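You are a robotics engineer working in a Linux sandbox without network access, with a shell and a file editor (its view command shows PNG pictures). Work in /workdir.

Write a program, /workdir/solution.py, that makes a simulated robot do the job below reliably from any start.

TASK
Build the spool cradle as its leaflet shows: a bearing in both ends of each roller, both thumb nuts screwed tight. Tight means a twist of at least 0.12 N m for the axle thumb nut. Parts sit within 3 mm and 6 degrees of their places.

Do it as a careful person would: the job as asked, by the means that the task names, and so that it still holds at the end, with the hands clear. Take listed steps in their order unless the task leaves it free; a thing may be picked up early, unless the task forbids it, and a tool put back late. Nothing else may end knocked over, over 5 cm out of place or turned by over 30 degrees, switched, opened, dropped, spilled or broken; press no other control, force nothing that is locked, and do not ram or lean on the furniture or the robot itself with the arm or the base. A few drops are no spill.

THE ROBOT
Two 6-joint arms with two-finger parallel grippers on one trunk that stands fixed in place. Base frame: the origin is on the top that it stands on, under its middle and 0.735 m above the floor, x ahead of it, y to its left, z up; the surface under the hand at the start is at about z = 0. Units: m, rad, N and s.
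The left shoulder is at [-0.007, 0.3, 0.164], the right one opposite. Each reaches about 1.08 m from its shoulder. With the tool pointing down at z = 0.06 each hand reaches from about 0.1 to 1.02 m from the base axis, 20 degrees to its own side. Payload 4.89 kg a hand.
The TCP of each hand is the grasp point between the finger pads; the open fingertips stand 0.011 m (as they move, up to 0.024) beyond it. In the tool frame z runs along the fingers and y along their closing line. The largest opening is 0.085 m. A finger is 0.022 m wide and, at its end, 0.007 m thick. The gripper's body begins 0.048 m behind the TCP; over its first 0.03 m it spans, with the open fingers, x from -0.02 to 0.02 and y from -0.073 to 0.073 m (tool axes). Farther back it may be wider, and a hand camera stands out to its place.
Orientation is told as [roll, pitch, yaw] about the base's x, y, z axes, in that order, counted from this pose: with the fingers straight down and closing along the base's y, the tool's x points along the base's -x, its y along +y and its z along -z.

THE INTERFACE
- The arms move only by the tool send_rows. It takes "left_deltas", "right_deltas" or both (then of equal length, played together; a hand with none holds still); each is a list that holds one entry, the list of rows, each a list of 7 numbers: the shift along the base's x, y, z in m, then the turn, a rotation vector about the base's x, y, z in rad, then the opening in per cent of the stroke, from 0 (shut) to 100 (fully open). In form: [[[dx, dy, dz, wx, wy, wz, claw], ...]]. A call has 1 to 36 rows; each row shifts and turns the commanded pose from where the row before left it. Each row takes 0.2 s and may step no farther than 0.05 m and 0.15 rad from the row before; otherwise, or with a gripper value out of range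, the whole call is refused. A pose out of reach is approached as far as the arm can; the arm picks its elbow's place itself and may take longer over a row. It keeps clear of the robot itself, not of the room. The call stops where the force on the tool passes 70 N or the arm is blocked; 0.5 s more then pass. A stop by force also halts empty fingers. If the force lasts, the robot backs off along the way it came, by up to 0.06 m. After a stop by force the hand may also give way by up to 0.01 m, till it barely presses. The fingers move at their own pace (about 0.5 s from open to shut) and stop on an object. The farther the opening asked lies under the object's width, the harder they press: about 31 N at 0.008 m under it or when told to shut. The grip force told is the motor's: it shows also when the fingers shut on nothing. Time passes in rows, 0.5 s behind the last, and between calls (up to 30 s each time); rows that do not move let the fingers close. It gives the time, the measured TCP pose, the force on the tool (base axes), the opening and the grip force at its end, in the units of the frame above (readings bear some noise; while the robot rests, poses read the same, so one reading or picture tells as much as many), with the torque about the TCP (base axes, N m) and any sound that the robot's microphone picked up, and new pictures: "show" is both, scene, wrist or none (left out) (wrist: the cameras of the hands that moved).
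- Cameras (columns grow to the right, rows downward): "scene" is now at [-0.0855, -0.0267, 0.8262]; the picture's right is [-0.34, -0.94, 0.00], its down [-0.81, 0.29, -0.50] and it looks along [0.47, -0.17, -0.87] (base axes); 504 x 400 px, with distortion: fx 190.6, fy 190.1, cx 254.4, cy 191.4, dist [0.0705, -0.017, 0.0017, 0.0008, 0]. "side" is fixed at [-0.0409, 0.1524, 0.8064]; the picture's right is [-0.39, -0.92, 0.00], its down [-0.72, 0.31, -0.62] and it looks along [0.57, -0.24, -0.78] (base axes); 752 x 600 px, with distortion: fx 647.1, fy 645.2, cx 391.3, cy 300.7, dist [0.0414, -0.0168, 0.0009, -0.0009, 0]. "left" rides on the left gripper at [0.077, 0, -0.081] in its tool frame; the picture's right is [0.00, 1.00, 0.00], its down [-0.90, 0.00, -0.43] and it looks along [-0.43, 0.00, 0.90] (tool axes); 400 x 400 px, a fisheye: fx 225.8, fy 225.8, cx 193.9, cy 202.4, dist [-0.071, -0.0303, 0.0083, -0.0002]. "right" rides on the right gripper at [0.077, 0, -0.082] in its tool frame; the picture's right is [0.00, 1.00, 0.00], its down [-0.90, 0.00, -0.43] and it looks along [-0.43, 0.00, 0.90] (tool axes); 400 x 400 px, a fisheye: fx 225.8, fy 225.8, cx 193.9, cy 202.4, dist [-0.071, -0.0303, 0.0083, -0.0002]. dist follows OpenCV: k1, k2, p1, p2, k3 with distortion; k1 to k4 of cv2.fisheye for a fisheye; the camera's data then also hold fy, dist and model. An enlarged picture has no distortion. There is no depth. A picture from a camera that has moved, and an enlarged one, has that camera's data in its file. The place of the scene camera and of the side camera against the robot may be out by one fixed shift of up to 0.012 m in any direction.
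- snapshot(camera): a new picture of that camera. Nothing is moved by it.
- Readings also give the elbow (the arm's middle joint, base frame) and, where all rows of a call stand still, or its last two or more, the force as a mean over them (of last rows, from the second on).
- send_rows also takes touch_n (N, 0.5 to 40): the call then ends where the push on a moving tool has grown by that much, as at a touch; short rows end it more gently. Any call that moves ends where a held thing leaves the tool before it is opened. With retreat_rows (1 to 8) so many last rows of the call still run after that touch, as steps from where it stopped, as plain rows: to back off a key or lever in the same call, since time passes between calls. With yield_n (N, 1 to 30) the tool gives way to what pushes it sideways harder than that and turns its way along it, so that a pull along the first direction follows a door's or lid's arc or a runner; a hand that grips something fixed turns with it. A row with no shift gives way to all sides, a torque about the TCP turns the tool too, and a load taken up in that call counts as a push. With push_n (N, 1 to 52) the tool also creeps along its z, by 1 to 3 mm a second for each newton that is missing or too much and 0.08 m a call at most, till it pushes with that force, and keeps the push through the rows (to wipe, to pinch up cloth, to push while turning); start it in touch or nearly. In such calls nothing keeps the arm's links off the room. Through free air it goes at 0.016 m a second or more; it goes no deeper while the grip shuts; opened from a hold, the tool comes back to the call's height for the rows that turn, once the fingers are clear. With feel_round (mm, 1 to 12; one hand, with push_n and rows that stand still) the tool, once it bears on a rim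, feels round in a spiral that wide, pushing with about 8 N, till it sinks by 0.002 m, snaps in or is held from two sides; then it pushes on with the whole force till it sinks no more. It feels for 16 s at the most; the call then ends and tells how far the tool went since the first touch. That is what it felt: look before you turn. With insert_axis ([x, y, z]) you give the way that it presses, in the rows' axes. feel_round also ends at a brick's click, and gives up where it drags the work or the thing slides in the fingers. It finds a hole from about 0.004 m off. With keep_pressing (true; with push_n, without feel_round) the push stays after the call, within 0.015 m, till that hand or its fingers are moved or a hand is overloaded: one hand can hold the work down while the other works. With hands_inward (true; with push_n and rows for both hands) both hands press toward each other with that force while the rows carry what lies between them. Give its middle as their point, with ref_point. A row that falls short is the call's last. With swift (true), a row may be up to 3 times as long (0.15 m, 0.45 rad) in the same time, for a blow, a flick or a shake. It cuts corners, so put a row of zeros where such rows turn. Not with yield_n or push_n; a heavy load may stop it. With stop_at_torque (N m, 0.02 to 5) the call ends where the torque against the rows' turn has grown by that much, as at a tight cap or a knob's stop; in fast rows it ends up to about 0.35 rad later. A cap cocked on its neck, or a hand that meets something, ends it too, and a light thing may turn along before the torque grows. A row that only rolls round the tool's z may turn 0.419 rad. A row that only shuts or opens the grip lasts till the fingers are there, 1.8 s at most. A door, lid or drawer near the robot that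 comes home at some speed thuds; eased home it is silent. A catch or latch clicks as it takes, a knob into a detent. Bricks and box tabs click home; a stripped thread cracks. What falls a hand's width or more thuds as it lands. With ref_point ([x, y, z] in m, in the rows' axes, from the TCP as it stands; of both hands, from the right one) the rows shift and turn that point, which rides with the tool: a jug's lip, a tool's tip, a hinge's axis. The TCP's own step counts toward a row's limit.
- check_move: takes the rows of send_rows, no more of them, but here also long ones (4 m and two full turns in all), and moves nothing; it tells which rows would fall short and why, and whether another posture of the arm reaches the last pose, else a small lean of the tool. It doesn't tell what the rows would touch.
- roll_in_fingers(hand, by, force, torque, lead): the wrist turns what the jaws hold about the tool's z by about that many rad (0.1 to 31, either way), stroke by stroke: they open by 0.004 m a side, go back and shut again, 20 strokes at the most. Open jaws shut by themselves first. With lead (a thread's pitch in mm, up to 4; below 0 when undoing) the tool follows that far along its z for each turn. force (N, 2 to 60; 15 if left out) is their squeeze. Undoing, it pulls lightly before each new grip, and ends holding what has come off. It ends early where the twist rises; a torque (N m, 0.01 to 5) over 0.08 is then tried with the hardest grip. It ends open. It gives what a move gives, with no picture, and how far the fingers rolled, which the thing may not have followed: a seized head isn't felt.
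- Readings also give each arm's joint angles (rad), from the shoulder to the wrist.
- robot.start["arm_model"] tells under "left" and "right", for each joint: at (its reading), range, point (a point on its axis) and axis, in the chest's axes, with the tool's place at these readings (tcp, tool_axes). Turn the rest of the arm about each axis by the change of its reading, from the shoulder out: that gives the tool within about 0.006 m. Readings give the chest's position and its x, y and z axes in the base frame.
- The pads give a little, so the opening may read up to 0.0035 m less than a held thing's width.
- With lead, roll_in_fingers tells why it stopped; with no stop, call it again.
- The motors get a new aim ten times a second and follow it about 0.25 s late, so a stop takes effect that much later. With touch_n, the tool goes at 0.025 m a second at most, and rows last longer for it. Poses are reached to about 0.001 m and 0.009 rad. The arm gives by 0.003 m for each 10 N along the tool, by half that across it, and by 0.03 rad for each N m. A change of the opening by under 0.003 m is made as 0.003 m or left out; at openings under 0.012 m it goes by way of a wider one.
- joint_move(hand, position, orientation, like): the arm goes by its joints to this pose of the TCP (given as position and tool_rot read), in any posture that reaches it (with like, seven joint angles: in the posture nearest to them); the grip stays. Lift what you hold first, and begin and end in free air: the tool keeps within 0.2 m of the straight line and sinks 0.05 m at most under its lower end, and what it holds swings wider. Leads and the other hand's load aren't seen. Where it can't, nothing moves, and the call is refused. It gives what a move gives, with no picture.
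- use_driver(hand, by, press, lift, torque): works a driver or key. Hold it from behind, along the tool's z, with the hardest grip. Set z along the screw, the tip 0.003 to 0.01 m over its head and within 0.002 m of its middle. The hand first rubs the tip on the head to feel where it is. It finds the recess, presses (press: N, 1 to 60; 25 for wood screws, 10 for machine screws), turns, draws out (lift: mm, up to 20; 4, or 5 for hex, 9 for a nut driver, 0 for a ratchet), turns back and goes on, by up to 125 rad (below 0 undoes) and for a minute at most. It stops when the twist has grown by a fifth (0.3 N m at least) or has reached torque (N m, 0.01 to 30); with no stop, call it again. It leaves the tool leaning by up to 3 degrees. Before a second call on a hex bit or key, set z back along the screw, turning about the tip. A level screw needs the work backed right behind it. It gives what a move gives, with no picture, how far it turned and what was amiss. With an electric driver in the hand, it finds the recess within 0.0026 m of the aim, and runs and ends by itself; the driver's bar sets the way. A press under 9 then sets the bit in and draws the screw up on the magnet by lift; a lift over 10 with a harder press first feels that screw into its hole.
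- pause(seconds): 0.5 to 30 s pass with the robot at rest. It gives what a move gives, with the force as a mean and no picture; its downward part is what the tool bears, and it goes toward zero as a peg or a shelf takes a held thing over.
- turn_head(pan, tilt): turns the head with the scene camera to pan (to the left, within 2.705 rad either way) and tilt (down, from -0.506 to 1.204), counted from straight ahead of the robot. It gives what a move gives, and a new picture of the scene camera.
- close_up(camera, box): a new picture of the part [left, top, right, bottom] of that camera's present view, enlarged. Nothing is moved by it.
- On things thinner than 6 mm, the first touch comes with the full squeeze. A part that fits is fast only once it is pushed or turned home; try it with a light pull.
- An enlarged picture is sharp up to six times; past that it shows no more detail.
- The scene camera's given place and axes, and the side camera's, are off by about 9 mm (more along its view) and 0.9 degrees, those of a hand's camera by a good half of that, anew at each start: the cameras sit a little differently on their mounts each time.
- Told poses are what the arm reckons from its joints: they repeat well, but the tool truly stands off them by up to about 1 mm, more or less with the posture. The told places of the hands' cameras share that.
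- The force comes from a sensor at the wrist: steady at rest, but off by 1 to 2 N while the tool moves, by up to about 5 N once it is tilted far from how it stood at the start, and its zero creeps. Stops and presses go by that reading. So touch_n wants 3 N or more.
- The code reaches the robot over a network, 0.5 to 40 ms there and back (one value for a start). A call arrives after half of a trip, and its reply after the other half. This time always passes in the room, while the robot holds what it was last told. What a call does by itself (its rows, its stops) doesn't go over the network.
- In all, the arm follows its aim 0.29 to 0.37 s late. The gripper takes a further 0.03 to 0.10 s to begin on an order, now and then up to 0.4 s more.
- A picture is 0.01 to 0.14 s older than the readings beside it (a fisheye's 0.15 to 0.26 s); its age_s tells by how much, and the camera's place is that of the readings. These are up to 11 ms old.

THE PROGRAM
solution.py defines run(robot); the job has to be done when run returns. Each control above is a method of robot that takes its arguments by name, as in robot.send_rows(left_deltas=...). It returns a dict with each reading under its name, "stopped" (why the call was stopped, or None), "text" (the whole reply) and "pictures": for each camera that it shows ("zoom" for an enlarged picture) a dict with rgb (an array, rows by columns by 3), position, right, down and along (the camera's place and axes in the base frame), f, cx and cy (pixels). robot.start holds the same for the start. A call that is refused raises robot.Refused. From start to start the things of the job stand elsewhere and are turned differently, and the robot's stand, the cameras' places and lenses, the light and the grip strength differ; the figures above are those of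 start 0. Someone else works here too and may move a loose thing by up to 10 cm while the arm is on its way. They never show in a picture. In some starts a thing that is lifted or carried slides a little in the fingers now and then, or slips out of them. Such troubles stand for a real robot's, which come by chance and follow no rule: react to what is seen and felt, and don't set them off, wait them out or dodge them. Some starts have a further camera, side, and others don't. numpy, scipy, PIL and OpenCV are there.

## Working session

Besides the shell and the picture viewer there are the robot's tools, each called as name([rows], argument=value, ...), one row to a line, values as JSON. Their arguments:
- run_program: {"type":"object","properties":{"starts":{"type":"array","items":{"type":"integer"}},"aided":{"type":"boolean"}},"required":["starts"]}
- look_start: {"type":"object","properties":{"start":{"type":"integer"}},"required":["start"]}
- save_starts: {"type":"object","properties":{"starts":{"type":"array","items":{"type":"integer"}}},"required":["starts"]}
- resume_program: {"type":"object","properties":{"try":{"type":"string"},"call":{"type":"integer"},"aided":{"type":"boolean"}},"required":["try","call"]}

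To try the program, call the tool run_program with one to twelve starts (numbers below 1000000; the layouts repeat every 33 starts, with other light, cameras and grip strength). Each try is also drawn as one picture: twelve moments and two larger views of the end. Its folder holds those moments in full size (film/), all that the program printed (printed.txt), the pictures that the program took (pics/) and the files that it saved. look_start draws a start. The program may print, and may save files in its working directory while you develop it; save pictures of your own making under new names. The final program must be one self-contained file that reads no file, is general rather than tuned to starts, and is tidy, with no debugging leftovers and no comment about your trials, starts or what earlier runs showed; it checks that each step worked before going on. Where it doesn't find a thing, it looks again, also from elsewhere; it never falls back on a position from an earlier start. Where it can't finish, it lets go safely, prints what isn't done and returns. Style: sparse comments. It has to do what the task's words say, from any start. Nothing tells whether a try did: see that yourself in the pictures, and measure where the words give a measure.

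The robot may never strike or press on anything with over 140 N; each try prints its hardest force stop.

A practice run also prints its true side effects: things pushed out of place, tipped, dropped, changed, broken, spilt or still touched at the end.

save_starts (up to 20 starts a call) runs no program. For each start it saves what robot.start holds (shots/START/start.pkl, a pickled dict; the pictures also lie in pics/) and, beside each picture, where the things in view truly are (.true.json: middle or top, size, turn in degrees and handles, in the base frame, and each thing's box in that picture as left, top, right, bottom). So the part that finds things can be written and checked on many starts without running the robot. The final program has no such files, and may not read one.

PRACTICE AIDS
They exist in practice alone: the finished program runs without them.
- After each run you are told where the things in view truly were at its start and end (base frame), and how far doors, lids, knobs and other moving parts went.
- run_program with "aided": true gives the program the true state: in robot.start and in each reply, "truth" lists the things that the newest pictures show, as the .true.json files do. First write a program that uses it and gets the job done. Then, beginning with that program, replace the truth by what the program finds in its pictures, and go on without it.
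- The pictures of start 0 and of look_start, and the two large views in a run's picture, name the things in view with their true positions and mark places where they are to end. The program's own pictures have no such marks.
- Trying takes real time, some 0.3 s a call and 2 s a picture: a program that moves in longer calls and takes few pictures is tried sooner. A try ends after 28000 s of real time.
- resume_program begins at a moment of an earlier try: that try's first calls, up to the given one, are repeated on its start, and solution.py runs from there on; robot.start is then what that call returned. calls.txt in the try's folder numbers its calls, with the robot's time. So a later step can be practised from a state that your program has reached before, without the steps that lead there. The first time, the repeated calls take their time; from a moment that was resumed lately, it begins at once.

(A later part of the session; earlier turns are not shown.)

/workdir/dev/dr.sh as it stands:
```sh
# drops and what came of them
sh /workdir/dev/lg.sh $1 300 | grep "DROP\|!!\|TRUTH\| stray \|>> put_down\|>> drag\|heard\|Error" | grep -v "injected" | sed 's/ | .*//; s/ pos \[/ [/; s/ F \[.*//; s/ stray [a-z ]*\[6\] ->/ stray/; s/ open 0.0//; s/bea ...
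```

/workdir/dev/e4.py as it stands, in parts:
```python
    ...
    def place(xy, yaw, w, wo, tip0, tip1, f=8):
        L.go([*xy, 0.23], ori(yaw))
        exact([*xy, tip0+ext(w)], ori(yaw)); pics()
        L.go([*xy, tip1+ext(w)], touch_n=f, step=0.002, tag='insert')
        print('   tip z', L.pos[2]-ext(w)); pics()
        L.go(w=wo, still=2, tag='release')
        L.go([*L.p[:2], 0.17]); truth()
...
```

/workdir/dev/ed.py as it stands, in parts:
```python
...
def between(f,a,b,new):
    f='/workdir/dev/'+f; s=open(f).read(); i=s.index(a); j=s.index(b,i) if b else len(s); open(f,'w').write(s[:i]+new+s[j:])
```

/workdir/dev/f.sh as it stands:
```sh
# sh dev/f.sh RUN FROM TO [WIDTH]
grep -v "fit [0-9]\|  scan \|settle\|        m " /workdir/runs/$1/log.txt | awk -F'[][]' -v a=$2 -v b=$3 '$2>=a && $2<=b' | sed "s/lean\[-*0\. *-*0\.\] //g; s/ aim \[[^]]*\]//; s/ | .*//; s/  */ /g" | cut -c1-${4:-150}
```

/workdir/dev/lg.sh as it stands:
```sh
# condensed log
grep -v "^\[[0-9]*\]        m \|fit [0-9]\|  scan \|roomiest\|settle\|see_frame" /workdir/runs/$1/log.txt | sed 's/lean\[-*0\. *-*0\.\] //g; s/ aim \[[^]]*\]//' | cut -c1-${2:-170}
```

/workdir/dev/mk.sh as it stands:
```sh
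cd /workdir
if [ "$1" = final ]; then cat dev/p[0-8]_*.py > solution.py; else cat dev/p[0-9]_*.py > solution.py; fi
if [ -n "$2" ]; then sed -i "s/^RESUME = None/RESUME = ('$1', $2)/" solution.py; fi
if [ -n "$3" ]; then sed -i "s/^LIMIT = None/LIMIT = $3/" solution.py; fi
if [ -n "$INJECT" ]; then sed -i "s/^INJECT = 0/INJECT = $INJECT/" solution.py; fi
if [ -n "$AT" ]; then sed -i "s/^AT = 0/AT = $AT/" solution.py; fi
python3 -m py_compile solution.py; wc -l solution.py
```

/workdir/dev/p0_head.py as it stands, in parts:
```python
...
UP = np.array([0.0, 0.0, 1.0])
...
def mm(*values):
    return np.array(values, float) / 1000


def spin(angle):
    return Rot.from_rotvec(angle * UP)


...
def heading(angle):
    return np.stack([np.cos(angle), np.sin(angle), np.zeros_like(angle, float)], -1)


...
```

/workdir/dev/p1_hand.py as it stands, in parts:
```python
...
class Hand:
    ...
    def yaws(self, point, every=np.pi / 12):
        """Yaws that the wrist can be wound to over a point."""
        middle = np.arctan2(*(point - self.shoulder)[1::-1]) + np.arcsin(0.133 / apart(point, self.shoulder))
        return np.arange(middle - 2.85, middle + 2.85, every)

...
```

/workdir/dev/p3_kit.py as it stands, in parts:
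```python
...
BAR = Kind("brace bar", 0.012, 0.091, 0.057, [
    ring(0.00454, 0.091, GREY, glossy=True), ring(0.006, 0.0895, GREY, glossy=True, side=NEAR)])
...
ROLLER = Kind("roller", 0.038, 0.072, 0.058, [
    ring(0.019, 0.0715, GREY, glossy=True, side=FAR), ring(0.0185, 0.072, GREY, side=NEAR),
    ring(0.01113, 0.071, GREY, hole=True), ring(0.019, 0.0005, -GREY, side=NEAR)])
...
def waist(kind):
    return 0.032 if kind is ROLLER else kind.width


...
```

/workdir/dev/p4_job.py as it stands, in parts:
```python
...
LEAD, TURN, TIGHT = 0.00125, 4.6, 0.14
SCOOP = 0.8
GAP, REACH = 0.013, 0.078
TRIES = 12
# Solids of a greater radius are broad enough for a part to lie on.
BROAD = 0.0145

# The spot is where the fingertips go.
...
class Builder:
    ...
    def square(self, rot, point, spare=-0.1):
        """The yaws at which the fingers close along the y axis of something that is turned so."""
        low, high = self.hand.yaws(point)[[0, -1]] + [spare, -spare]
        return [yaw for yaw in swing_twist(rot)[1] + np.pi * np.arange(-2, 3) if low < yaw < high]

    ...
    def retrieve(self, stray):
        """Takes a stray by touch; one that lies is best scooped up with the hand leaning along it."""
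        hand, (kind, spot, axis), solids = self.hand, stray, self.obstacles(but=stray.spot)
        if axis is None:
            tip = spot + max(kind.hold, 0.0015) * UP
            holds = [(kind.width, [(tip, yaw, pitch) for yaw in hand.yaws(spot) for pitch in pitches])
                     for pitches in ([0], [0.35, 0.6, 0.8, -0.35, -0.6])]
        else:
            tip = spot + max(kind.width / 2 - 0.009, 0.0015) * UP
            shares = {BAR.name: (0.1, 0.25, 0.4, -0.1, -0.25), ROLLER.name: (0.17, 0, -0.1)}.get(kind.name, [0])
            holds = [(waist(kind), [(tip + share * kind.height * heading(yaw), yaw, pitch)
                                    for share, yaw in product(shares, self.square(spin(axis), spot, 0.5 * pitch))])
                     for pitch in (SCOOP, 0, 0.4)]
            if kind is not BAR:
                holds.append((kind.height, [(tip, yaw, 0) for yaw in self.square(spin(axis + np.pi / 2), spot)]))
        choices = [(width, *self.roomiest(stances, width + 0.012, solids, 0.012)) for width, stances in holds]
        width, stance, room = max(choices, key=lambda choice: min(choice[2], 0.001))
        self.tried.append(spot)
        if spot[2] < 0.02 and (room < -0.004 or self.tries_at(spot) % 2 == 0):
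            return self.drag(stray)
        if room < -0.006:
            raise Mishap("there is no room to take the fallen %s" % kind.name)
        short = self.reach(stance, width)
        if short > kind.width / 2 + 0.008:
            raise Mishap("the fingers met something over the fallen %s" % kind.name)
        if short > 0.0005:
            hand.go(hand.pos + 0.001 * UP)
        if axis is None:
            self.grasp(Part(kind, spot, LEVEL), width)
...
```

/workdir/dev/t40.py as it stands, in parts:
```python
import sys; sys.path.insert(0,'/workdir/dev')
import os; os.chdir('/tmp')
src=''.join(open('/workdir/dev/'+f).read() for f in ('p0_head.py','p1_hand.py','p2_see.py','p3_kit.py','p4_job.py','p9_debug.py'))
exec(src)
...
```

View /tmp/t.png

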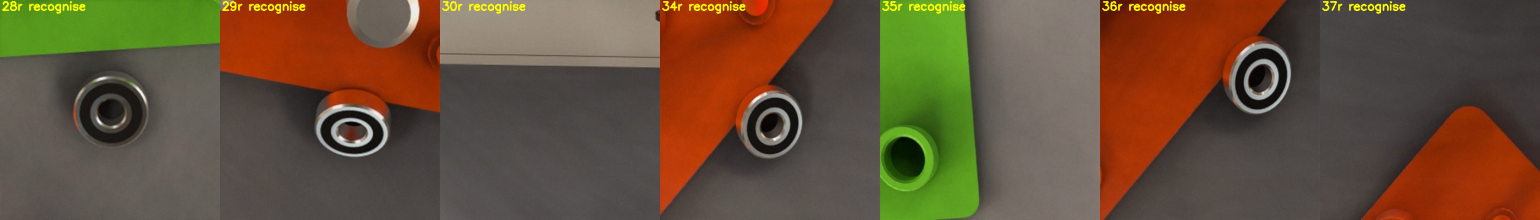

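```bash
cd /workdir; cat > /tmp/e.py <<'E'
import sys; sys.path.insert(0,'/workdir/dev'); from ed import *
F='p4_job.py'
between(F,'''            holds = [(kind.width, [(tip, yaw, pitch) for yaw in hand.yaws(spot) for pitch in pitches])''','''            if kind is not BAR:
                holds.append''','''            ways = (([0], [0]), ([0], ASIDE), ([0.35, 0.6, 0.8, -0.35, -0.6], ASIDE))
            holds = [(kind.width, [(tip + shift * heading(yaw), yaw, pitch)
                                   for pitch, shift, yaw in product(*way, hand.yaws(spot))]) for way in ways]
        else:
            tip = spot + max(kind.width / 2 - 0.009, 0.0015) * UP
            shifts = {BAR.name: mm(9, 23, 36, -9, -23), ROLLER.name: mm(12, 0, -7)}.get(kind.name, ASIDE)
            holds = [(waist(kind), [(tip + shift * heading(yaw), yaw, pitch)
                                    for shift, yaw in product(shifts, self.square(spin(axis), spot, 0.5 * pitch))])
                     for pitch in (SCOOP, 0, 0.4)]
''')
sub(F,'SCOOP = 0.8\n','SCOOP, ASIDE = 0.8, mm(0, 7, -7)\n')
E
python3 /tmp/e.py; awk 'length>120' dev/p[0-4]_*.py;  AT=162 sh dev/mk.sh 048_start139 148 4
```

```text
1602 solution.py
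```

resume_program(try="048_start139", call=162, aided=true)

```text
start 139: the program ran to its end; ended at 726 s after 251 calls; force stops 0; side effects: none; picture: runs/055_start139/film.png
truly, at the start (base frame, m): cradle frame middle [0.421, -0.166, 0.055], turned 46.0 degrees; sealed roller bearing middle [0.655, 0.014, 0.015], turned -176.0 degrees; sealed roller bearing middle [0.613, 0.012, 0.015], turned -176.0 degrees; sealed roller bearing middle [0.658, -0.027, 0.015], turned -176.0 degrees; sealed roller bearing middle [0.616, -0.03, 0.015], turned -176.0 degrees; flanged roller middle [0.177, -0.176, 0.036], turned 151.0 degrees; axle spacer middle [0.274, -0.028, 0.004], turned -130.0 degrees; brace bar middle [0.662, -0.083, 0.051], turned -176.0 degrees; flanged roller middle [0.496, -0.054, 0.036], turned -115.0 degrees; axle spacer middle [0.341, 0.001, 0.004], turned 114.0 degrees; brace bar middle [0.62, -0.086, 0.051], turned -176.0 degrees; cradle cheek middle [0.504, 0.021, 0.004], turned -3.0 degrees; axle thumb nut middle [0.241, -0.164, 0.007], turned -163.0 degrees; axle thumb nut middle [0.345, -0.044, 0.007], turned -28.0 degrees; spool cradle leaflet middle [0.392, -0.406, 0.133], turned 163.0 degrees; bearing rack middle [0.637, -0.036, 0.011], turned -176.0 degrees
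truly, at the end (base frame, m): 
Stopped: 'limit'
Not fitted: roller, roller, bearing, bearing, spacer, spacer, cheek, thumb nut, thumb nut
```

```bash
cd /workdir; sh dev/f.sh 055_start139 162 400 170 | grep -v "survey\|see_frame\|feel_seat\|muster\|suspects\|see_stray\|0.1040 4\|10\. \], .* room 5.0\|retrieve" | cut -c1-120 | head -26;  AT=258 sh dev/mk.sh 048_start139 148 4; sed -i 's/^AT = 258/AT = 212/' solution.py; sed -n 48,52p runs/054_start139/calls.txt;  sed -n 210,214p runs/054_start139/calls.txt
```

```text
[162] >> recover bearing [-44. 10. 11.] 2
[162] >> put_down
[174] TRUTH 
[182] roomiest [[576. -54. 1.5], -3.1403, 0] room 1.5
[184] roomiest None room -inf
[184] roomiest [[ 581. -350. 1.5], 1.2917, 0.6000] room -2.9
[196] stray bearing [6] -> (bearing [ 387.8 -172.9 8. ] None) 
[196] roomiest [[ 387.8 -172.9 9.5], -0.8385, 0] room -7.0
[196] roomiest [[ 387.8 -172.9 9.5], -0.8385, 0] room -7.0
[196] roomiest [[ 384. -178.8 9.5], -2.1475, 0.8000] room -0.1
[199] lower 0.0095 5 [ 10. 0. -23.7] -> 0.0092 pos [ 378.3 -187.8 32.9] F [ 0.7 2.2 -1.2] open 34.1 
[201] !! the fingers missed the bearing pos [ 378.6 -187.3 32.7] F [ 0.5 1.8 -1.4] open 30.4 
[201] >> recover bearing [-44. 10. 11.] 1
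[202] >> put_down
[215] TRUTH 
[223] roomiest [[576. -54. 1.5], -3.1403, 0] room 1.5
[234] stray bearing [6] -> (bearing [ 402. -159.7 8. ] None) 
[234] roomiest [[ 402. -159.7 9.5], -0.2856, 0] room -9.1
[234] roomiest [[ 395.3 -157.8 9.5], -0.2856, 0] room -6.8
[234] roomiest [[ 402.2 -152.7 9.5], 1.5470, 0.6000] room -8.1
[234] >> drag (bearing [ 402. -159.7 8. ] None)
[234] roomiest [[ 397.6 -152.1 15. ], -3.6890, 0.5000] room 1.9
[238] lower 0.0300 5 [ 10. 0. -23.7] -> 0.0299 pos [ 395.4 -151.3 55.5] F [-1.5 -0.1 -1. ] open 0.0 
[240] lower 0.0110 4 [ 10. 0. -23.7] -> 0.0153 pos [ 395.6 -151.6 40.9] F [-2.1 -0.5 0.2] open 0.0 stopped in row
[245] lower 0.0110 4 [ 10. 0. -23.7] -> 0.0125 pos [ 390.8 -141.7 38.1] F [-2. -0.1 0.6] open 0.0 
[250] lower 0.0110 4 [ 10. 0. -23.7] -> 0.0111 pos [ 384.9 -132.7 36.7] F [-1.2 -0.1 -1.2] open 0.0 
1602 solution.py
48 80.5 s send_rows
49 81.9 s send_rows
50 83.3 s send_rows
51 85.6 s send_rows
52 85.6 s close_up
210 344.9 s send_rows
211 346.9 s send_rows
212 348.8 s send_rows
213 350.0 s send_rows
214 353.0 s send_rows
```

```bash
cd /workdir; sh dev/f.sh 055_start139 251 400 170 | grep -v "survey\|see_frame\|feel_seat\|muster\|suspects\|see_stray\|0.1040 4\|10\. \], .* room 5.0\|retrieve" | cut -c1-120 | head -30; python3 - <<'E'
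import sys; sys.path.insert(0,'/workdir/dev'); from ed import *
sub('p4_job.py','([0.35, 0.6, 0.8, -0.35, -0.6], ASIDE))','([0.35, 0.6, 0.8, -0.35, -0.6], [0]))')
E
```

```text
[251] >> put_down
[264] TRUTH 
[272] roomiest [[576. -54. 1.5], -3.1403, 0] room 1.5
[274] roomiest [[ 390. -144. 1.5], -3.4247, 0] room -6.8
[274] roomiest [[ 390. -144. 1.5], -3.6865, 0.6000] room -4.6
[276] roomiest None room -inf
[276] roomiest [[ 566. -345. 1.5], 1.2832, 0.6000] room -2.4
[288] stray bearing [6] -> (bearing [ 392.5 -145.5 0. ] 2.3100) 
[288] roomiest [[ 387.8 -140.3 2. ], -0.8316, 0.8000] room -13.1
[288] roomiest [[ 387.8 -140.3 2. ], -0.8316, 0] room -5.0
[288] roomiest [[ 387.8 -140.3 2. ], -0.8316, 0.4000] room -12.3
[288] roomiest [[ 392.5 -145.5 2. ], -2.4024, 0] room -14.0
[288] >> drag (bearing [ 392.5 -145.5 0. ] 2.3100)
[288] roomiest [[ 391.1 -144. 22. ], -3.6852, 0.5000] room 11.5
[292] lower 0.0370 5 [ 10. 0. -23.7] -> 0.0363 pos [ 389.6 -142.8 61.9] F [-1.6 0. -0.5] open 0.0 
[294] lower 0.0030 4 [ 10. 0. -23.7] -> 0.0126 pos [ 389.5 -143.5 38.2] F [-1.9 0.4 -0.8] open 0.0 stopped in row
[299] lower 0.0030 4 [ 10. 0. -23.7] -> 0.0067 pos [ 381.5 -135.6 32.3] F [-2. -0.1 -0.7] open 0.0 stopped in row
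[304] lower 0.0030 4 [ 10. 0. -23.7] -> 0.0030 pos [ 373.7 -127.8 28.6] F [-1.8 0.1 -0.8] open 0.0 
[305] >> put_down
[318] TRUTH 
[326] roomiest [[575. -54. 1.5], -3.1411, 0] room 2.4
[328] roomiest [[ 388. -142. 1.5], -3.1632, 0] room -6.5
[328] roomiest [[ 388. -142. 1.5], -3.6868, 0.6000] room -2.1
[330] roomiest None room -inf
[330] roomiest [[ 566. -344. 1.5], 1.2839, 0.6000] room -1.7
[354] stray bearing [6] -> (bearing [ 389.6 -142.7 0. ] None) 
[354] roomiest [[ 389.6 -142.7 1.5], -0.2823, 0] room -7.5
[354] roomiest [[ 383.6 -139.1 1.5], -0.5441, 0] room -3.2
[354] roomiest [[ 383.6 -139.1 1.5], -3.6857, 0.6000] room 1.2
[354] >> drag (bearing [ 389.6 -142.7 0. ] None)
```

```bash
cd /workdir; python3 - <<'E'
import sys; sys.path.insert(0,'/workdir/dev'); from ed import *
sub('p4_job.py','(room < -0.004 or self','(room < CRAMPED or self')
sub('p4_job.py','if room < -0.006','if room < CRAMPED',0)
sub('p4_job.py','TRIES = 12\n','TRIES = 12\n# With less room than this, the hand is not even tried in a place.\nCRAMPED = -0.007\n')
E
AT=162 sh dev/mk.sh 048_start139 148 4
```

```text
1604 solution.py
```

resume_program(try="048_start139", call=162, aided=true)

```text
start 139: the program ran to its end; ended at 603 s after 204 calls; force stops 0; side effects: none; picture: runs/056_start139/film.png
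truly, at the start (base frame, m): cradle frame middle [0.421, -0.166, 0.055], turned 46.0 degrees; sealed roller bearing middle [0.655, 0.014, 0.015], turned -176.0 degrees; sealed roller bearing middle [0.613, 0.012, 0.015], turned -176.0 degrees; sealed roller bearing middle [0.658, -0.027, 0.015], turned -176.0 degrees; sealed roller bearing middle [0.616, -0.03, 0.015], turned -176.0 degrees; flanged roller middle [0.177, -0.176, 0.036], turned 151.0 degrees; axle spacer middle [0.274, -0.028, 0.004], turned -130.0 degrees; brace bar middle [0.662, -0.083, 0.051], turned -176.0 degrees; flanged roller middle [0.496, -0.054, 0.036], turned -115.0 degrees; axle spacer middle [0.341, 0.001, 0.004], turned 114.0 degrees; brace bar middle [0.62, -0.086, 0.051], turned -176.0 degrees; cradle cheek middle [0.504, 0.021, 0.004], turned -3.0 degrees; axle thumb nut middle [0.241, -0.164, 0.007], turned -163.0 degrees; axle thumb nut middle [0.345, -0.044, 0.007], turned -28.0 degrees; spool cradle leaflet middle [0.392, -0.406, 0.133], turned 163.0 degrees; bearing rack middle [0.637, -0.036, 0.011], turned -176.0 degrees
truly, at the end (base frame, m): 
Stopped: 'limit'
Not fitted: roller, roller, bearing, bearing, spacer, spacer, cheek, thumb nut, thumb nut
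```

```bash
cd /workdir; sh dev/f.sh 056_start139 162 400 170 | grep -v "survey\|see_frame\|feel_seat\|muster\|suspects\|see_stray\|0.1040 4\|10\. \], .* room 5.0\|retrieve\|roomiest\|TRUTH" | cut -c1-120 | head -30; INJECT=0.3 sh dev/mk.sh
```

```text
[162] >> recover bearing [-44. 10. 11.] 2
[162] >> put_down
[193] stray bearing [6] -> (bearing [ 387.8 -172.9 8. ] None) 
[195] lower 0.0095 5 [ 0. 0. -23.7] -> 0.1086 pos [ 388.3 -173.3 132.3] F [-0.1 -0.1 -0.7] open 34.1 stopped in row
[195] !! the fingers met something over the fallen bearing pos [ 388.3 -173.3 132.3] F [-0.1 -0.1 -0.7] open 34.1 stoppe
[195] >> recover bearing [-44. 10. 11.] 1
[196] >> put_down
[231] stray bearing [6] -> (bearing [ 388.1 -172.7 8. ] None) 
[231] >> drag (bearing [ 388.1 -172.7 8. ] None)
[234] lower 0.0300 5 [-10. 0. -23.7] -> 0.0304 pos [ 386. -162.2 56. ] F [-1.4 -0.5 -0.6] open 0.0 
[236] lower 0.0110 4 [-10. 0. -23.7] -> 0.0156 pos [ 386.1 -162.4 41.2] F [-1.4 -0.5 0.1] open 0.0 stopped in row
[241] lower 0.0110 4 [-10. 0. -23.7] -> 0.0125 pos [ 386. -150.6 38.1] F [-1.8 -0.2 -0.7] open 0.0 stopped in row
[246] lower 0.0110 4 [-10. 0. -23.7] -> 0.0111 pos [ 386.5 -139.4 36.7] F [-1.6 -0.5 -1.1] open 0.0 
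[247] >> put_down
[282] stray bearing [6] -> (bearing [ 386. -154.7 0. ] 2.4150) 
[284] lower 0.0020 5 [ 0. 0. -23.7] -> 0.0016 pos [ 379.9 -150.2 25.3] F [ 0. -0.3 -0.1] open 34.1 
[285] grasp (bearing [ 383.4 -152.4 11. ] lean[59.8 67.3] yaw-41.6) 0.0220 -> None open 20.8
[285] >> put_down
[289] lower 0.0050 4 [ 7.6 0. -14.3] -> 0.0100 pos [224.2 25.8 24.3] F [ 0.3 -0.5 0.6] open 20.8 stopped in row
[319] >> mount bearing [-44. 10. 11.]
[323] lower 0.0100 5 [ 0. 0. -23.7] -> 0.0110 pos [655. 13.7 34.7] F [-0.2 0.4 0.1] open 34.1 
[326] grasp (bearing [654.8 14.2 11. ] yaw0.0) 0.0220 -> None open 21.6
[328] carry [ 385.1 -190. 11. ] -2.4286 -> None pos [603.9 -23.7 59.9] F [ 0.1 0.3 -0.4] open 21.6 
[333] see_held -> None (bearing [ -0.3 0. -23.1] yaw96.9) open 21.6
[338] lower 0.0980 13 [ -0.3 0. -23.1] -> 0.1050 pos [ 386.6 -189.3 128.1] F [ 0. 0.4 -1.9] open 20.3 stopped in row
[347] lower 0.0740 5 [ 0. 0. -23.7] -> 0.1133 pos [ 386.7 -190. 137. ] F [0.3 0.6 1. ] open 13.3 stopped in row
[351] press [ 386.2 -189.7 78. ] [ 0. 0. -23.7] -> 0.0777 pos [ 386.1 -189.4 103. ] F [-0.6 0.3 -0.7] open 13.3 
[358] lower 0.0140 5 [ 10. 0. -23.7] -> 0.0782 pos [ 381.1 -189.4 103.4] F [-2.3 0.7 -0.8] open 13.3 stopped in row
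[363] press [ 385.9 -189.2 18. ] [ 10. 0. -23.7] -> 0.0180 pos [ 380.7 -188.5 45.5] F [-2.6 0.6 -1.5] open 13.3 
[364] >> put_down
1604 solution.py
```

run_program(starts=[198,199,200,201,202,203,204,205], aided=true)

```text
start 198: the program ran to its end; ended at 1569 s after 833 calls; force stops 0; side effects: none; picture: runs/057_start198/film.png
truly, at the start (base frame, m): cradle frame middle [0.33, -0.197, 0.055], turned 162.0 degrees; sealed roller bearing middle [0.678, -0.029, 0.015], turned 169.0 degrees; sealed roller bearing middle [0.637, -0.021, 0.015], turned 169.0 degrees; sealed roller bearing middle [0.67, -0.07, 0.015], turned 169.0 degrees; sealed roller bearing middle [0.629, -0.062, 0.015], turned 169.0 degrees; flanged roller middle [0.272, -0.082, 0.036], turned -114.0 degrees; axle spacer middle [0.483, -0.078, 0.004], turned 151.0 degrees; brace bar middle [0.659, -0.125, 0.051], turned 169.0 degrees; flanged roller middle [0.544, -0.19, 0.036], turned 123.0 degrees; axle spacer middle [0.187, -0.104, 0.004], turned 37.0 degrees; brace bar middle [0.618, -0.117, 0.051], turned 169.0 degrees; cradle cheek middle [0.339, 0.022, 0.004], turned -13.0 degrees; axle thumb nut middle [0.517, 0.023, 0.007], turned -107.0 degrees; axle thumb nut middle [0.255, -0.28, 0.007], turned 3.0 degrees; spool cradle leaflet middle [0.546, -0.414, 0.133], turned -170.0 degrees; bearing rack middle [0.648, -0.073, 0.011], turned 169.0 degrees
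truly, at the end (base frame, m): cradle frame middle [0.332, -0.199, 0.055], turned 160.0 degrees; sealed roller bearing middle [0.37, -0.223, 0.08], turned 163.0 degrees; sealed roller bearing middle [0.287, -0.193, 0.08], turned 91.0 degrees; sealed roller bearing middle [0.37, -0.223, 0.015], turned 165.0 degrees; sealed roller bearing middle [0.287, -0.193, 0.015], turned 94.0 degrees; flanged roller middle [0.37, -0.224, 0.047], turned -85.0 degrees; axle spacer middle [0.287, -0.193, 0.087], turned 106.0 degrees; brace bar middle [0.351, -0.19, 0.054], turned 99.0 degrees; flanged roller middle [0.287, -0.193, 0.047], turned -21.0 degrees; axle spacer middle [0.369, -0.224, 0.087], turned -13.0 degrees; brace bar middle [0.323, -0.179, 0.054], turned 13.0 degrees; cradle cheek middle [0.331, -0.198, 0.095], turned 160.0 degrees; axle thumb nut middle [0.287, -0.193, 0.107], turned -108.0 degrees; axle thumb nut middle [0.37, -0.223, 0.107], turned -70.0 degrees; spool cradle leaflet middle [0.546, -0.414, 0.133], turned -170.0 degrees; bearing rack middle [0.648, -0.073, 0.011], turned 169.0 degrees
The spool cradle is built.

start 199: the program ran to its end; ended at 1392 s after 723 calls; force stops 0; side effects: none; picture: runs/057_start199/film.png
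truly, at the start (base frame, m): cradle frame middle [0.456, -0.16, 0.055], turned -135.0 degrees; sealed roller bearing middle [0.656, 0.012, 0.015], turned 168.0 degrees; sealed roller bearing middle [0.615, 0.021, 0.015], turned 168.0 degrees; sealed roller bearing middle [0.647, -0.029, 0.015], turned 168.0 degrees; sealed roller bearing middle [0.606, -0.02, 0.015], turned 168.0 degrees; flanged roller middle [0.333, -0.108, 0.036], turned -117.0 degrees; axle spacer middle [0.567, -0.17, 0.004], turned -30.0 degrees; brace bar middle [0.635, -0.083, 0.051], turned 168.0 degrees; flanged roller middle [0.312, -0.028, 0.036], turned 169.0 degrees; axle spacer middle [0.167, -0.181, 0.004], turned 98.0 degrees; brace bar middle [0.594, -0.075, 0.051], turned 168.0 degrees; cradle cheek middle [0.436, -0.027, 0.004], turned -173.0 degrees; axle thumb nut middle [0.179, -0.058, 0.007], turned 76.0 degrees; axle thumb nut middle [0.253, -0.206, 0.007], turned 168.0 degrees; spool cradle leaflet middle [0.404, -0.403, 0.133], turned 164.0 degrees; bearing rack middle [0.625, -0.031, 0.011], turned 168.0 degrees
truly, at the end (base frame, m): cradle frame middle [0.462, -0.16, 0.055], turned -130.0 degrees; sealed roller bearing middle [0.498, -0.133, 0.079], turned 170.0 degrees; sealed roller bearing middle [0.441, -0.2, 0.08], turned 116.0 degrees; sealed roller bearing middle [0.498, -0.133, 0.014], turned 175.0 degrees; sealed roller bearing middle [0.441, -0.2, 0.015], turned -131.0 degrees; flanged roller middle [0.441, -0.2, 0.047], turned -110.0 degrees; axle spacer middle [0.441, -0.2, 0.087], turned -13.0 degrees; brace bar middle [0.441, -0.161, 0.054], turned 159.0 degrees; flanged roller middle [0.498, -0.133, 0.047], turned -108.0 degrees; axle spacer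 middle [0.498, -0.133, 0.087], turned 126.0 degrees; brace bar middle [0.46, -0.139, 0.054], turned -107.0 degrees; cradle cheek middle [0.461, -0.159, 0.095], turned -130.0 degrees; axle thumb nut middle [0.441, -0.2, 0.107], turned 79.0 degrees; axle thumb nut middle [0.498, -0.133, 0.107], turned -155.0 degrees; bearing rack middle [0.625, -0.031, 0.011], turned 168.0 degrees; spool cradle leaflet middle [0.404, -0.403, 0.133], turned 164.0 degrees
The spool cradle is built.

start 200: the program ran to its end; ended at 1288 s after 811 calls; force stops 0; side effects: none; picture: runs/057_start200/film.png
truly, at the start (base frame, m): cradle frame middle [0.449, -0.113, 0.055], turned 10.0 degrees; sealed roller bearing middle [0.633, -0.066, 0.015], turned 162.0 degrees; sealed roller bearing middle [0.593, -0.053, 0.015], turned 162.0 degrees; sealed roller bearing middle [0.62, -0.106, 0.015], turned 162.0 degrees; sealed roller bearing middle [0.58, -0.093, 0.015], turned 162.0 degrees; flanged roller middle [0.174, -0.041, 0.036], turned 10.0 degrees; axle spacer middle [0.529, 0.042, 0.004], turned -58.0 degrees; brace bar middle [0.603, -0.159, 0.051], turned 162.0 degrees; flanged roller middle [0.309, -0.113, 0.036], turned -123.0 degrees; axle spacer middle [0.306, -0.182, 0.004], turned -169.0 degrees; brace bar middle [0.563, -0.147, 0.051], turned 162.0 degrees; cradle cheek middle [0.422, 0.009, 0.004], turned -73.0 degrees; axle thumb nut middle [0.318, -0.025, 0.007], turned -89.0 degrees; axle thumb nut middle [0.339, 0.025, 0.007], turned -11.0 degrees; spool cradle leaflet middle [0.522, -0.384, 0.133], turned -164.0 degrees; bearing rack middle [0.598, -0.106, 0.011], turned 162.0 degrees
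truly, at the end (base frame, m): cradle frame middle [0.452, -0.113, 0.055], turned 10.0 degrees; sealed roller bearing middle [0.407, -0.11, 0.08], turned -169.0 degrees; sealed roller bearing middle [0.494, -0.096, 0.08], turned 169.0 degrees; sealed roller bearing middle [0.407, -0.11, 0.015], turned -172.0 degrees; sealed roller bearing middle [0.494, -0.096, 0.015], turned 115.0 degrees; flanged roller middle [0.407, -0.11, 0.047], turned 61.0 degrees; axle spacer middle [0.41, -0.078, 0.006], turned -28.0 degrees; brace bar middle [0.44, -0.13, 0.054], turned -23.0 degrees; flanged roller middle [0.494, -0.096, 0.047], turned -155.0 degrees; axle spacer middle [0.493, -0.096, 0.087], turned 178.0 degrees; brace bar middle [0.469, -0.125, 0.054], turned 39.0 degrees; cradle cheek middle [0.422, 0.009, 0.004], turned -73.0 degrees; axle thumb nut middle [0.318, -0.025, 0.007], turned -89.0 degrees; axle thumb nut middle [0.339, 0.025, 0.007], turned -11.0 degrees; bearing rack middle [0.598, -0.106, 0.011], turned 162.0 degrees; spool cradle leaflet middle [0.522, -0.384, 0.133], turned -164.0 degrees
Stopped: no spacer is to be seen
Not fitted: spacer, cheek, thumb nut, thumb nut

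start 201: the program ran to its end; ended at 984 s after 513 calls; force stops 0; side effects: none; picture: runs/057_start201/film.png
truly, at the start (base frame, m): cradle frame middle [0.48, -0.164, 0.055], turned -20.0 degrees; sealed roller bearing middle [0.678, 0.017, 0.015], turned 164.0 degrees; sealed roller bearing middle [0.637, 0.029, 0.015], turned 164.0 degrees; sealed roller bearing middle [0.666, -0.023, 0.015], turned 164.0 degrees; sealed roller bearing middle [0.625, -0.012, 0.015], turned 164.0 degrees; flanged roller middle [0.274, 0.006, 0.036], turned 23.0 degrees; axle spacer middle [0.271, -0.099, 0.004], turned 144.0 degrees; brace bar middle [0.65, -0.077, 0.051], turned 164.0 degrees; flanged roller middle [0.291, -0.2, 0.036], turned -150.0 degrees; axle spacer middle [0.349, -0.114, 0.004], turned 60.0 degrees; brace bar middle [0.61, -0.065, 0.051], turned 164.0 degrees; cradle cheek middle [0.482, 0.008, 0.004], turned 1.0 degrees; axle thumb nut middle [0.415, -0.074, 0.007], turned 85.0 degrees; axle thumb nut middle [0.159, 0.006, 0.007], turned 30.0 degrees; spool cradle leaflet middle [0.498, -0.403, 0.133], turned 172.0 degrees; bearing rack middle [0.644, -0.024, 0.011], turned 164.0 degrees
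truly, at the end (base frame, m): cradle frame middle [0.48, -0.164, 0.055], turned -20.0 degrees; sealed roller bearing middle [0.678, 0.017, 0.015], turned 164.0 degrees; sealed roller bearing middle [0.637, 0.029, 0.015], turned 164.0 degrees; sealed roller bearing middle [0.666, -0.023, 0.015], turned 164.0 degrees; sealed roller bearing middle [0.625, -0.012, 0.015], turned 164.0 degrees; flanged roller middle [0.274, 0.006, 0.036], turned 23.0 degrees; axle spacer middle [0.271, -0.099, 0.004], turned 144.0 degrees; brace bar middle [0.489, -0.183, 0.054], turned 75.0 degrees; flanged roller middle [0.291, -0.2, 0.036], turned -150.0 degrees; axle spacer middle [0.349, -0.114, 0.004], turned 60.0 degrees; brace bar middle [0.574, -0.1, 0.046], turned 106.0 degrees; cradle cheek middle [0.482, 0.008, 0.004], turned 1.0 degrees; axle thumb nut middle [0.415, -0.074, 0.007], turned 85.0 degrees; axle thumb nut middle [0.159, 0.006, 0.007], turned 30.0 degrees; bearing rack middle [0.644, -0.024, 0.011], turned 164.0 degrees; spool cradle leaflet middle [0.498, -0.403, 0.133], turned 172.0 degrees
Stopped: no brace bar is to be seen
Not fitted: brace bar, bearing, bearing, roller, roller, bearing, bearing, spacer, spacer, cheek, thumb nut, thumb nut

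start 202: the program ran to its end; ended at 1020 s after 516 calls; force stops 0; side effects: none; picture: runs/057_start202/film.png
truly, at the start (base frame, m): cradle frame middle [0.553, -0.172, 0.055], turned -16.0 degrees; sealed roller bearing middle [0.663, 0.024, 0.015], turned -162.0 degrees; sealed roller bearing middle [0.623, 0.011, 0.015], turned -162.0 degrees; sealed roller bearing middle [0.675, -0.016, 0.015], turned -162.0 degrees; sealed roller bearing middle [0.635, -0.029, 0.015], turned -162.0 degrees; flanged roller middle [0.357, -0.182, 0.036], turned 32.0 degrees; axle spacer middle [0.455, -0.158, 0.004], turned 56.0 degrees; brace bar middle [0.692, -0.069, 0.051], turned -162.0 degrees; flanged roller middle [0.247, 0.029, 0.036], turned 4.0 degrees; axle spacer middle [0.461, -0.045, 0.004], turned -91.0 degrees; brace bar middle [0.652, -0.082, 0.051], turned -162.0 degrees; cradle cheek middle [0.528, -0.025, 0.004], turned 94.0 degrees; axle thumb nut middle [0.353, 0.053, 0.007], turned 125.0 degrees; axle thumb nut middle [0.22, -0.218, 0.007], turned -177.0 degrees; spool cradle leaflet middle [0.517, -0.356, 0.133], turned -174.0 degrees; bearing rack middle [0.658, -0.029, 0.011], turned -162.0 degrees
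truly, at the end (base frame, m): cradle frame middle [0.553, -0.172, 0.055], turned -16.0 degrees; sealed roller bearing middle [0.663, 0.024, 0.015], turned -162.0 degrees; sealed roller bearing middle [0.623, 0.011, 0.015], turned -162.0 degrees; sealed roller bearing middle [0.675, -0.016, 0.015], turned -162.0 degrees; sealed roller bearing middle [0.635, -0.029, 0.015], turned -162.0 degrees; flanged roller middle [0.357, -0.182, 0.036], turned 32.0 degrees; axle spacer middle [0.455, -0.158, 0.004], turned 56.0 degrees; brace bar middle [0.564, -0.191, 0.054], turned 110.0 degrees; flanged roller middle [0.247, 0.029, 0.036], turned 4.0 degrees; axle spacer middle [0.461, -0.045, 0.004], turned -91.0 degrees; brace bar middle [0.499, -0.179, 0.054], turned -167.0 degrees; cradle cheek middle [0.528, -0.025, 0.004], turned 94.0 degrees; axle thumb nut middle [0.353, 0.053, 0.007], turned 125.0 degrees; axle thumb nut middle [0.22, -0.218, 0.007], turned -177.0 degrees; bearing rack middle [0.658, -0.029, 0.011], turned -162.0 degrees; spool cradle leaflet middle [0.517, -0.356, 0.133], turned -174.0 degrees
Stopped: no brace bar is to be seen
Not fitted: brace bar, bearing, bearing, roller, roller, bearing, bearing, spacer, spacer, cheek, thumb nut, thumb nut

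start 203: the program ran to its end; ended at 1084 s after 570 calls; force stops 0; side effects: none; picture: runs/057_start203/film.png
truly, at the start (base frame, m): cradle frame middle [0.326, -0.176, 0.055], turned 170.0 degrees; sealed roller bearing middle [0.646, 0.008, 0.015], turned 152.0 degrees; sealed roller bearing middle [0.609, 0.028, 0.015], turned 152.0 degrees; sealed roller bearing middle [0.627, -0.029, 0.015], turned 152.0 degrees; sealed roller bearing middle [0.59, -0.009, 0.015], turned 152.0 degrees; flanged roller middle [0.511, -0.191, 0.036], turned 161.0 degrees; axle spacer middle [0.265, 0.054, 0.004], turned 109.0 degrees; brace bar middle [0.601, -0.078, 0.051], turned 152.0 degrees; flanged roller middle [0.251, -0.094, 0.036], turned 35.0 degrees; axle spacer middle [0.166, 0.035, 0.004], turned -111.0 degrees; brace bar middle [0.563, -0.059, 0.051], turned 152.0 degrees; cradle cheek middle [0.42, -0.005, 0.004], turned 21.0 degrees; axle thumb nut middle [0.247, -0.005, 0.007], turned 15.0 degrees; axle thumb nut middle [0.176, -0.1, 0.007], turned -13.0 degrees; spool cradle leaflet middle [0.427, -0.42, 0.133], turned 164.0 degrees; bearing rack middle [0.605, -0.025, 0.011], turned 152.0 degrees
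truly, at the end (base frame, m): cradle frame middle [0.327, -0.182, 0.055], turned 170.0 degrees; sealed roller bearing middle [0.282, -0.184, 0.08], turned 58.0 degrees; sealed roller bearing middle [0.369, -0.199, 0.015], turned 93.0 degrees; sealed roller bearing middle [0.282, -0.184, 0.015], turned -163.0 degrees; sealed roller bearing middle [0.368, -0.2, 0.08], turned 152.0 degrees; flanged roller middle [0.369, -0.199, 0.047], turned -177.0 degrees; axle spacer middle [0.282, -0.184, 0.087], turned 63.0 degrees; brace bar middle [0.344, -0.17, 0.054], turned -138.0 degrees; flanged roller middle [0.282, -0.184, 0.047], turned -28.0 degrees; axle spacer middle [0.369, -0.2, 0.087], turned 122.0 degrees; brace bar middle [0.315, -0.164, 0.054], turned 25.0 degrees; cradle cheek middle [0.327, -0.181, 0.095], turned 170.0 degrees; axle thumb nut middle [0.282, -0.184, 0.107], turned 22.0 degrees; axle thumb nut middle [0.368, -0.2, 0.107], turned -15.0 degrees; spool cradle leaflet middle [0.427, -0.42, 0.133], turned 164.0 degrees; bearing rack middle [0.605, -0.025, 0.011], turned 152.0 degrees
The spool cradle is built.

start 204: the program ran to its end; ended at 678 s after 462 calls; force stops 0; side effects: none; picture: runs/057_start204/film.png
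truly, at the start (base frame, m): cradle frame middle [0.449, -0.193, 0.055], turned -101.0 degrees; sealed roller bearing middle [0.634, -0.094, 0.015], turned -167.0 degrees; sealed roller bearing middle [0.593, -0.103, 0.015], turned -167.0 degrees; sealed roller bearing middle [0.643, -0.135, 0.015], turned -167.0 degrees; sealed roller bearing middle [0.602, -0.144, 0.015], turned -167.0 degrees; flanged roller middle [0.233, -0.193, 0.036], turned -120.0 degrees; axle spacer middle [0.531, -0.217, 0.004], turned 3.0 degrees; brace bar middle [0.656, -0.189, 0.051], turned -167.0 degrees; flanged roller middle [0.172, -0.04, 0.036], turned -86.0 degrees; axle spacer middle [0.357, -0.085, 0.004], turned 80.0 degrees; brace bar middle [0.615, -0.199, 0.051], turned -167.0 degrees; cradle cheek middle [0.454, -0.04, 0.004], turned -140.0 degrees; axle thumb nut middle [0.253, 0.01, 0.007], turned 109.0 degrees; axle thumb nut middle [0.439, 0.071, 0.007], turned -126.0 degrees; spool cradle leaflet middle [0.545, -0.418, 0.133], turned -179.0 degrees; bed probe middle [0.826, -0.005, 0.01], turned -180.0 degrees
truly, at the end (base frame, m): cradle frame middle [0.451, -0.194, 0.055], turned -101.0 degrees; sealed roller bearing middle [0.469, -0.152, 0.08], turned 131.0 degrees; sealed roller bearing middle [0.453, -0.239, 0.08], turned 132.0 degrees; sealed roller bearing middle [0.469, -0.152, 0.015], turned 128.0 degrees; sealed roller bearing middle [0.453, -0.239, 0.015], turned 118.0 degrees; flanged roller middle [0.453, -0.239, 0.047], turned -92.0 degrees; axle spacer middle [0.453, -0.239, 0.087], turned 119.0 degrees; brace bar middle [0.439, -0.176, 0.054], turned -178.0 degrees; flanged roller middle [0.469, -0.152, 0.047], turned -55.0 degrees;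 axle spacer middle [0.469, -0.152, 0.087], turned 81.0 degrees; brace bar middle [0.434, -0.205, 0.054], turned -87.0 degrees; cradle cheek middle [0.451, -0.194, 0.094], turned -101.0 degrees; axle thumb nut middle [0.253, 0.01, 0.007], turned 109.0 degrees; axle thumb nut middle [0.439, 0.071, 0.007], turned -126.0 degrees; bearing rack middle [0.624, -0.146, 0.011], turned -167.0 degrees; spool cradle leaflet middle [0.545, -0.418, 0.133], turned -179.0 degrees
Stopped: the frame is not to be seen
Not fitted: cheek, thumb nut, thumb nut

start 205: the program ran to its end; ended at 1397 s after 921 calls; force stops 0; side effects: none; picture: runs/057_start205/film.png
truly, at the start (base frame, m): cradle frame middle [0.421, -0.166, 0.055], turned 46.0 degrees; sealed roller bearing middle [0.655, 0.014, 0.015], turned -176.0 degrees; sealed roller bearing middle [0.613, 0.012, 0.015], turned -176.0 degrees; sealed roller bearing middle [0.658, -0.027, 0.015], turned -176.0 degrees; sealed roller bearing middle [0.616, -0.03, 0.015], turned -176.0 degrees; flanged roller middle [0.177, -0.176, 0.036], turned 151.0 degrees; axle spacer middle [0.274, -0.028, 0.004], turned -130.0 degrees; brace bar middle [0.662, -0.083, 0.051], turned -176.0 degrees; flanged roller middle [0.496, -0.054, 0.036], turned -115.0 degrees; axle spacer middle [0.341, 0.001, 0.004], turned 114.0 degrees; brace bar middle [0.62, -0.086, 0.051], turned -176.0 degrees; cradle cheek middle [0.504, 0.021, 0.004], turned -3.0 degrees; axle thumb nut middle [0.241, -0.164, 0.007], turned -163.0 degrees; axle thumb nut middle [0.345, -0.044, 0.007], turned -28.0 degrees; spool cradle leaflet middle [0.392, -0.406, 0.133], turned 163.0 degrees; bearing rack middle [0.637, -0.036, 0.011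], turned -176.0 degrees
truly, at the end (base frame, m): cradle frame middle [0.422, -0.166, 0.055], turned 47.0 degrees; sealed roller bearing middle [0.445, -0.127, 0.08], turned -135.0 degrees; sealed roller bearing middle [0.385, -0.191, 0.015], turned 158.0 degrees; sealed roller bearing middle [0.385, -0.191, 0.08], turned -86.0 degrees; sealed roller bearing middle [0.445, -0.127, 0.015], turned 138.0 degrees; flanged roller middle [0.446, -0.127, 0.047], turned 164.0 degrees; axle spacer middle [0.445, -0.127, 0.087], turned -126.0 degrees; brace bar middle [0.423, -0.187, 0.054], turned 136.0 degrees; flanged roller middle [0.385, -0.191, 0.047], turned -77.0 degrees; axle spacer middle [0.352, -0.05, 0.018], turned 88.0 degrees; brace bar middle [0.443, -0.165, 0.054], turned 84.0 degrees; cradle cheek middle [0.504, 0.022, 0.004], turned -2.0 degrees; axle thumb nut middle [0.241, -0.164, 0.007], turned -163.0 degrees; axle thumb nut middle [0.345, -0.044, 0.007], turned -28.0 degrees; spool cradle leaflet middle [0.392, -0.406, 0.133], turned 163.0 degrees; bearing rack middle [0.634, -0.034, 0.011], turned -175.0 degrees
Stopped: no spacer is to be seen
Not fitted: spacer, cheek, thumb nut, thumb nut
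```

```bash
cd /workdir; grep -c DROP runs/057_*/log.txt | tr '\n' ' '; for r in 201 202 204; do echo == $r; sh dev/dr.sh 057_start$r 120 | head -12; done; sh dev/f.sh 057_start201 40 75 150 | cut -c1-150 | head -30
```

```text
runs/057_start198/log.txt:3 runs/057_start199/log.txt:4 runs/057_start200/log.txt:2 runs/057_start201/log.txt:1 runs/057_start202/log.txt:1 runs/057_start203/log.txt:2 runs/057_start204/log.txt:1 runs/057_start205/log.txt:3 == 201
[41] ## DROP brace bar [ 560.6 -113.1 124.6]
[42] >> put_down
[55] TRUTH bar[650 -77 51]/0 bar[ 574 -100 46]/0
[78] stray None 
[97] !! no brace bar is to be seen [ 488.8 -183.5 151.5]
[97] >> put_down
[110] TRUTH bar[ 489 -183 54]/0 bar[ 574 -100 46]/0
[129] stray None 
[129] !! no brace bar is to be seen [562.6 -48.6 153.2]
[129] >> put_down
[142] TRUTH bar[ 489 -183 54]/0 bar[ 574 -100 46]/0
[167] stray None 
== 202
[45] ## DROP brace bar [ 562.7 -190.4 208.9]
[45] >> put_down
[58] TRUTH bar[692 -69 51]/0 bar[ 499 -178 54]/0
[79] stray None 
[98] !! no brace bar is to be seen [ 562. -190.9 151.5]
[98] >> put_down
[111] TRUTH bar[ 564 -191 54]/0 bar[ 499 -179 54]/0
[136] stray None 
[136] !! no brace bar is to be seen [662.5 -51.3 153.2]
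[136] >> put_down
[149] TRUTH bar[ 564 -191 54]/0 bar[ 499 -179 54]/0
[172] stray None 
== 204
[324] ## DROP cheek [ 451.1 -193. 147.9]
[325] >> put_down
[338] TRUTH cheek[ 451 -194 94]/11
[338] !! the frame is not to be seen [ 580. -209.8 250.5]
[338] >> put_down
[350] TRUTH cheek[ 451 -194 94]/11
[352] !! no cheek is to be seen [ 476.5 -246.7 146.9]
[352] >> put_down
[365] TRUTH cheek[ 451 -194 94]/11
[365] !! the frame is not to be seen [ 553.8 -239.7 249.4]
[365] >> put_down
[377] TRUTH cheek[ 451 -194 94]/11
[41] ## DROP brace bar [ 560.6 -113.1 124.6] open 0.0
[41] !! the hand did not get through (injected) pos [ 560.6 -113.1 124.6] F [-0.3 0.4 -0.3] open 0.0 injected
[41] >> recover brace bar [ 15. -15. 8.] 1
[42] >> put_down
[55] TRUTH bar[650 -77 51]/0 bar[ 574 -100 46]/0
[55] survey [6] -> [6] (frame [ 478. -164. 0.] yaw-21.0)(rack [640. -24. 0.] yaw162.0)brace bar[ 560.7 -112.6] thumb nut[414. -73.] thumb nut[158. 7.]
[55] roomiest [[ 560.7 -112.6 57. ], -1.6507, 0] room 19.0
[57] roomiest [[604.6 -65.1 62. ], -0.5145, 0] room 15.5
[59] roomiest [[644.5 -78. 62. ], -0.5019, 0] room 15.7
[64] see_frame -1.5708 0.1530 -> None (frame [ 479.6 -164.2 0. ] yaw-20.0)
[66] lower 0.0940 4 [ 0. 0. -23.7] -> 0.0945 pos [ 488.5 -183.8 118.2] F [0.4 0.2 0.2] open 10.8 
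[67] feel_seat brace bar [ 15. -15. 8.] -> None 
[67] muster brace bar [ 15. -15. 8.] -> False 
[67] suspects brace bar [6] [21] -> [5] 
[70] see_stray brace bar [596. -98. 0.] -> [(brace bar [607.4 -94.5 0. ] 2.8484), 0.2721] 
[72] see_stray brace bar [316. 78. 0.] -> [(brace bar [325.3 82.2 0. ] 0.0000), 0.2774] 
[74] see_stray brace bar [542. -94. 0.] -> [(brace bar [ 553.4 -101.3 0. ] 0.0712), 0.1932] 
```

```bash
cd /workdir; for r in 198 199 203 200 205; do echo == $r; sh dev/dr.sh 057_start$r 100 | grep -v "put_down\|TRUTH" | head -16; done
```

```text
== 198
[61] @ send_rows {} ['heard: thud', 'stopped in row 6 : the held thing left the tool; the commanded 
[61] !!  (stopped in row 6 : the held thing left the tool; the commanded pose is now the measured on
[101] stray (brace bar [ 405.3 -100.9 0. ] 2.7297) 
[258] ## DROP roller [ 407.5 -192.7 115.9]
[287] stray (roller [ 435.4 -250.9 0. ] 1.3300) 
[295] !! the roller met something on its way down [ 492.8 -168.7 102.6]
[324] stray (roller [ 503.4 -179.2 0. ] 0.7600) 
[502] ## DROP spacer [ 338.3 -255.6 153.4]
[530] stray (spacer [ 349.9 -256.1 0. ] None) 
[698] ## DROP thumb nut [ 254.1 -280.2 155. ]
== 199
[41] ## DROP brace bar [ 538.2 -105.3 124.3]
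[80] stray (brace bar [510.1 -75.8 0. ] 2.9196) 
[126] stray (brace bar [ 217. -121.6 0. ] 2.1125) 
[210] ## DROP bearing [ 430.6 -199. 139.6]
[422] !! the spacer is not between the fingers [ 566.7 -171.1 25.1]
[477] ## DROP spacer [ 502.2 -135.9 140.4]
[508] ## DROP cheek [ 375.5 -149.4 148.8]
== 203
[81] ## DROP bearing [ 374.7 -126.4 59.5]
[334] ## DROP spacer [269.6 -82.2 119.8]
== 200
[62] ## DROP brace bar [ 504.5 -142.8 209. ]
[215] !!  (stopped in row 10 : the held thing left the tool; the commanded pose is now the measured 
[252] stray (roller [192.8 -47.4 0. ] 2.8500) 
[411] ## DROP spacer [ 479.4 -126.2 153.1]
[446] stray (spacer [409.8 -79.4 0. ] 1.0800) 
[446] >> drag (spacer [409.8 -79.4 0. ] 1.0800)
[446] !! there is no room to move the fallen spacer [406.2 -7.4 152.9]
[475] stray (spacer [409.8 -79.1 0. ] 1.0800) 
[475] >> drag (spacer [409.8 -79.1 0. ] 1.0800)
[475] !! there is no room to move the fallen spacer [406.2 -5. 152.8]
[515] stray (spacer [410.1 -78.9 0. ] 1.0800) 
[515] >> drag (spacer [410.1 -78.9 0. ] 1.0800)
[515] !! there is no room to move the fallen spacer [379.6 -40.8 153.5]
[552] stray (spacer [410.1 -78.8 0. ] 1.2600) 
[552] >> drag (spacer [410.1 -78.8 0. ] 1.2600)
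[552] !! there is no room to move the fallen spacer [520. -28.7 153. ]
== 205
[127] ## DROP bearing [573. -77.3 59.7]
[158] stray (bearing [642.4 -35.3 5. ] None) 
[166] !! the bearing met something on its way down [221. 28.2 92.7]
[269] ## DROP roller [ 438.7 -111.2 208.6]
[303] stray (roller [537.4 -39.2 0. ] 0.4750) 
[311] @ send_rows {'touch_n': 4} ['heard: thud', 'stopped in row 3 : the held thing left the tool; t
[311] !! the roller met something on its way down [227.6 31.5 162.1]
[337] stray (roller [252. 64. 0.] 0.9500) 
[491] ## DROP spacer [356.2 -70. 51.4]
[532] stray None 
[532] !! no spacer is to be seen [ 422.1 -128.5 152.9]
[574] stray None 
[574] !! no spacer is to be seen [ 360.1 -105. 152.8]
[614] stray (spacer [ 383. -215.4 8. ] 3.0600) 
[614] >> drag (spacer [ 383. -215.4 8. ] 3.0600)
[614] !! there is no room to move the fallen spacer [ 386. -143. 153.]
```

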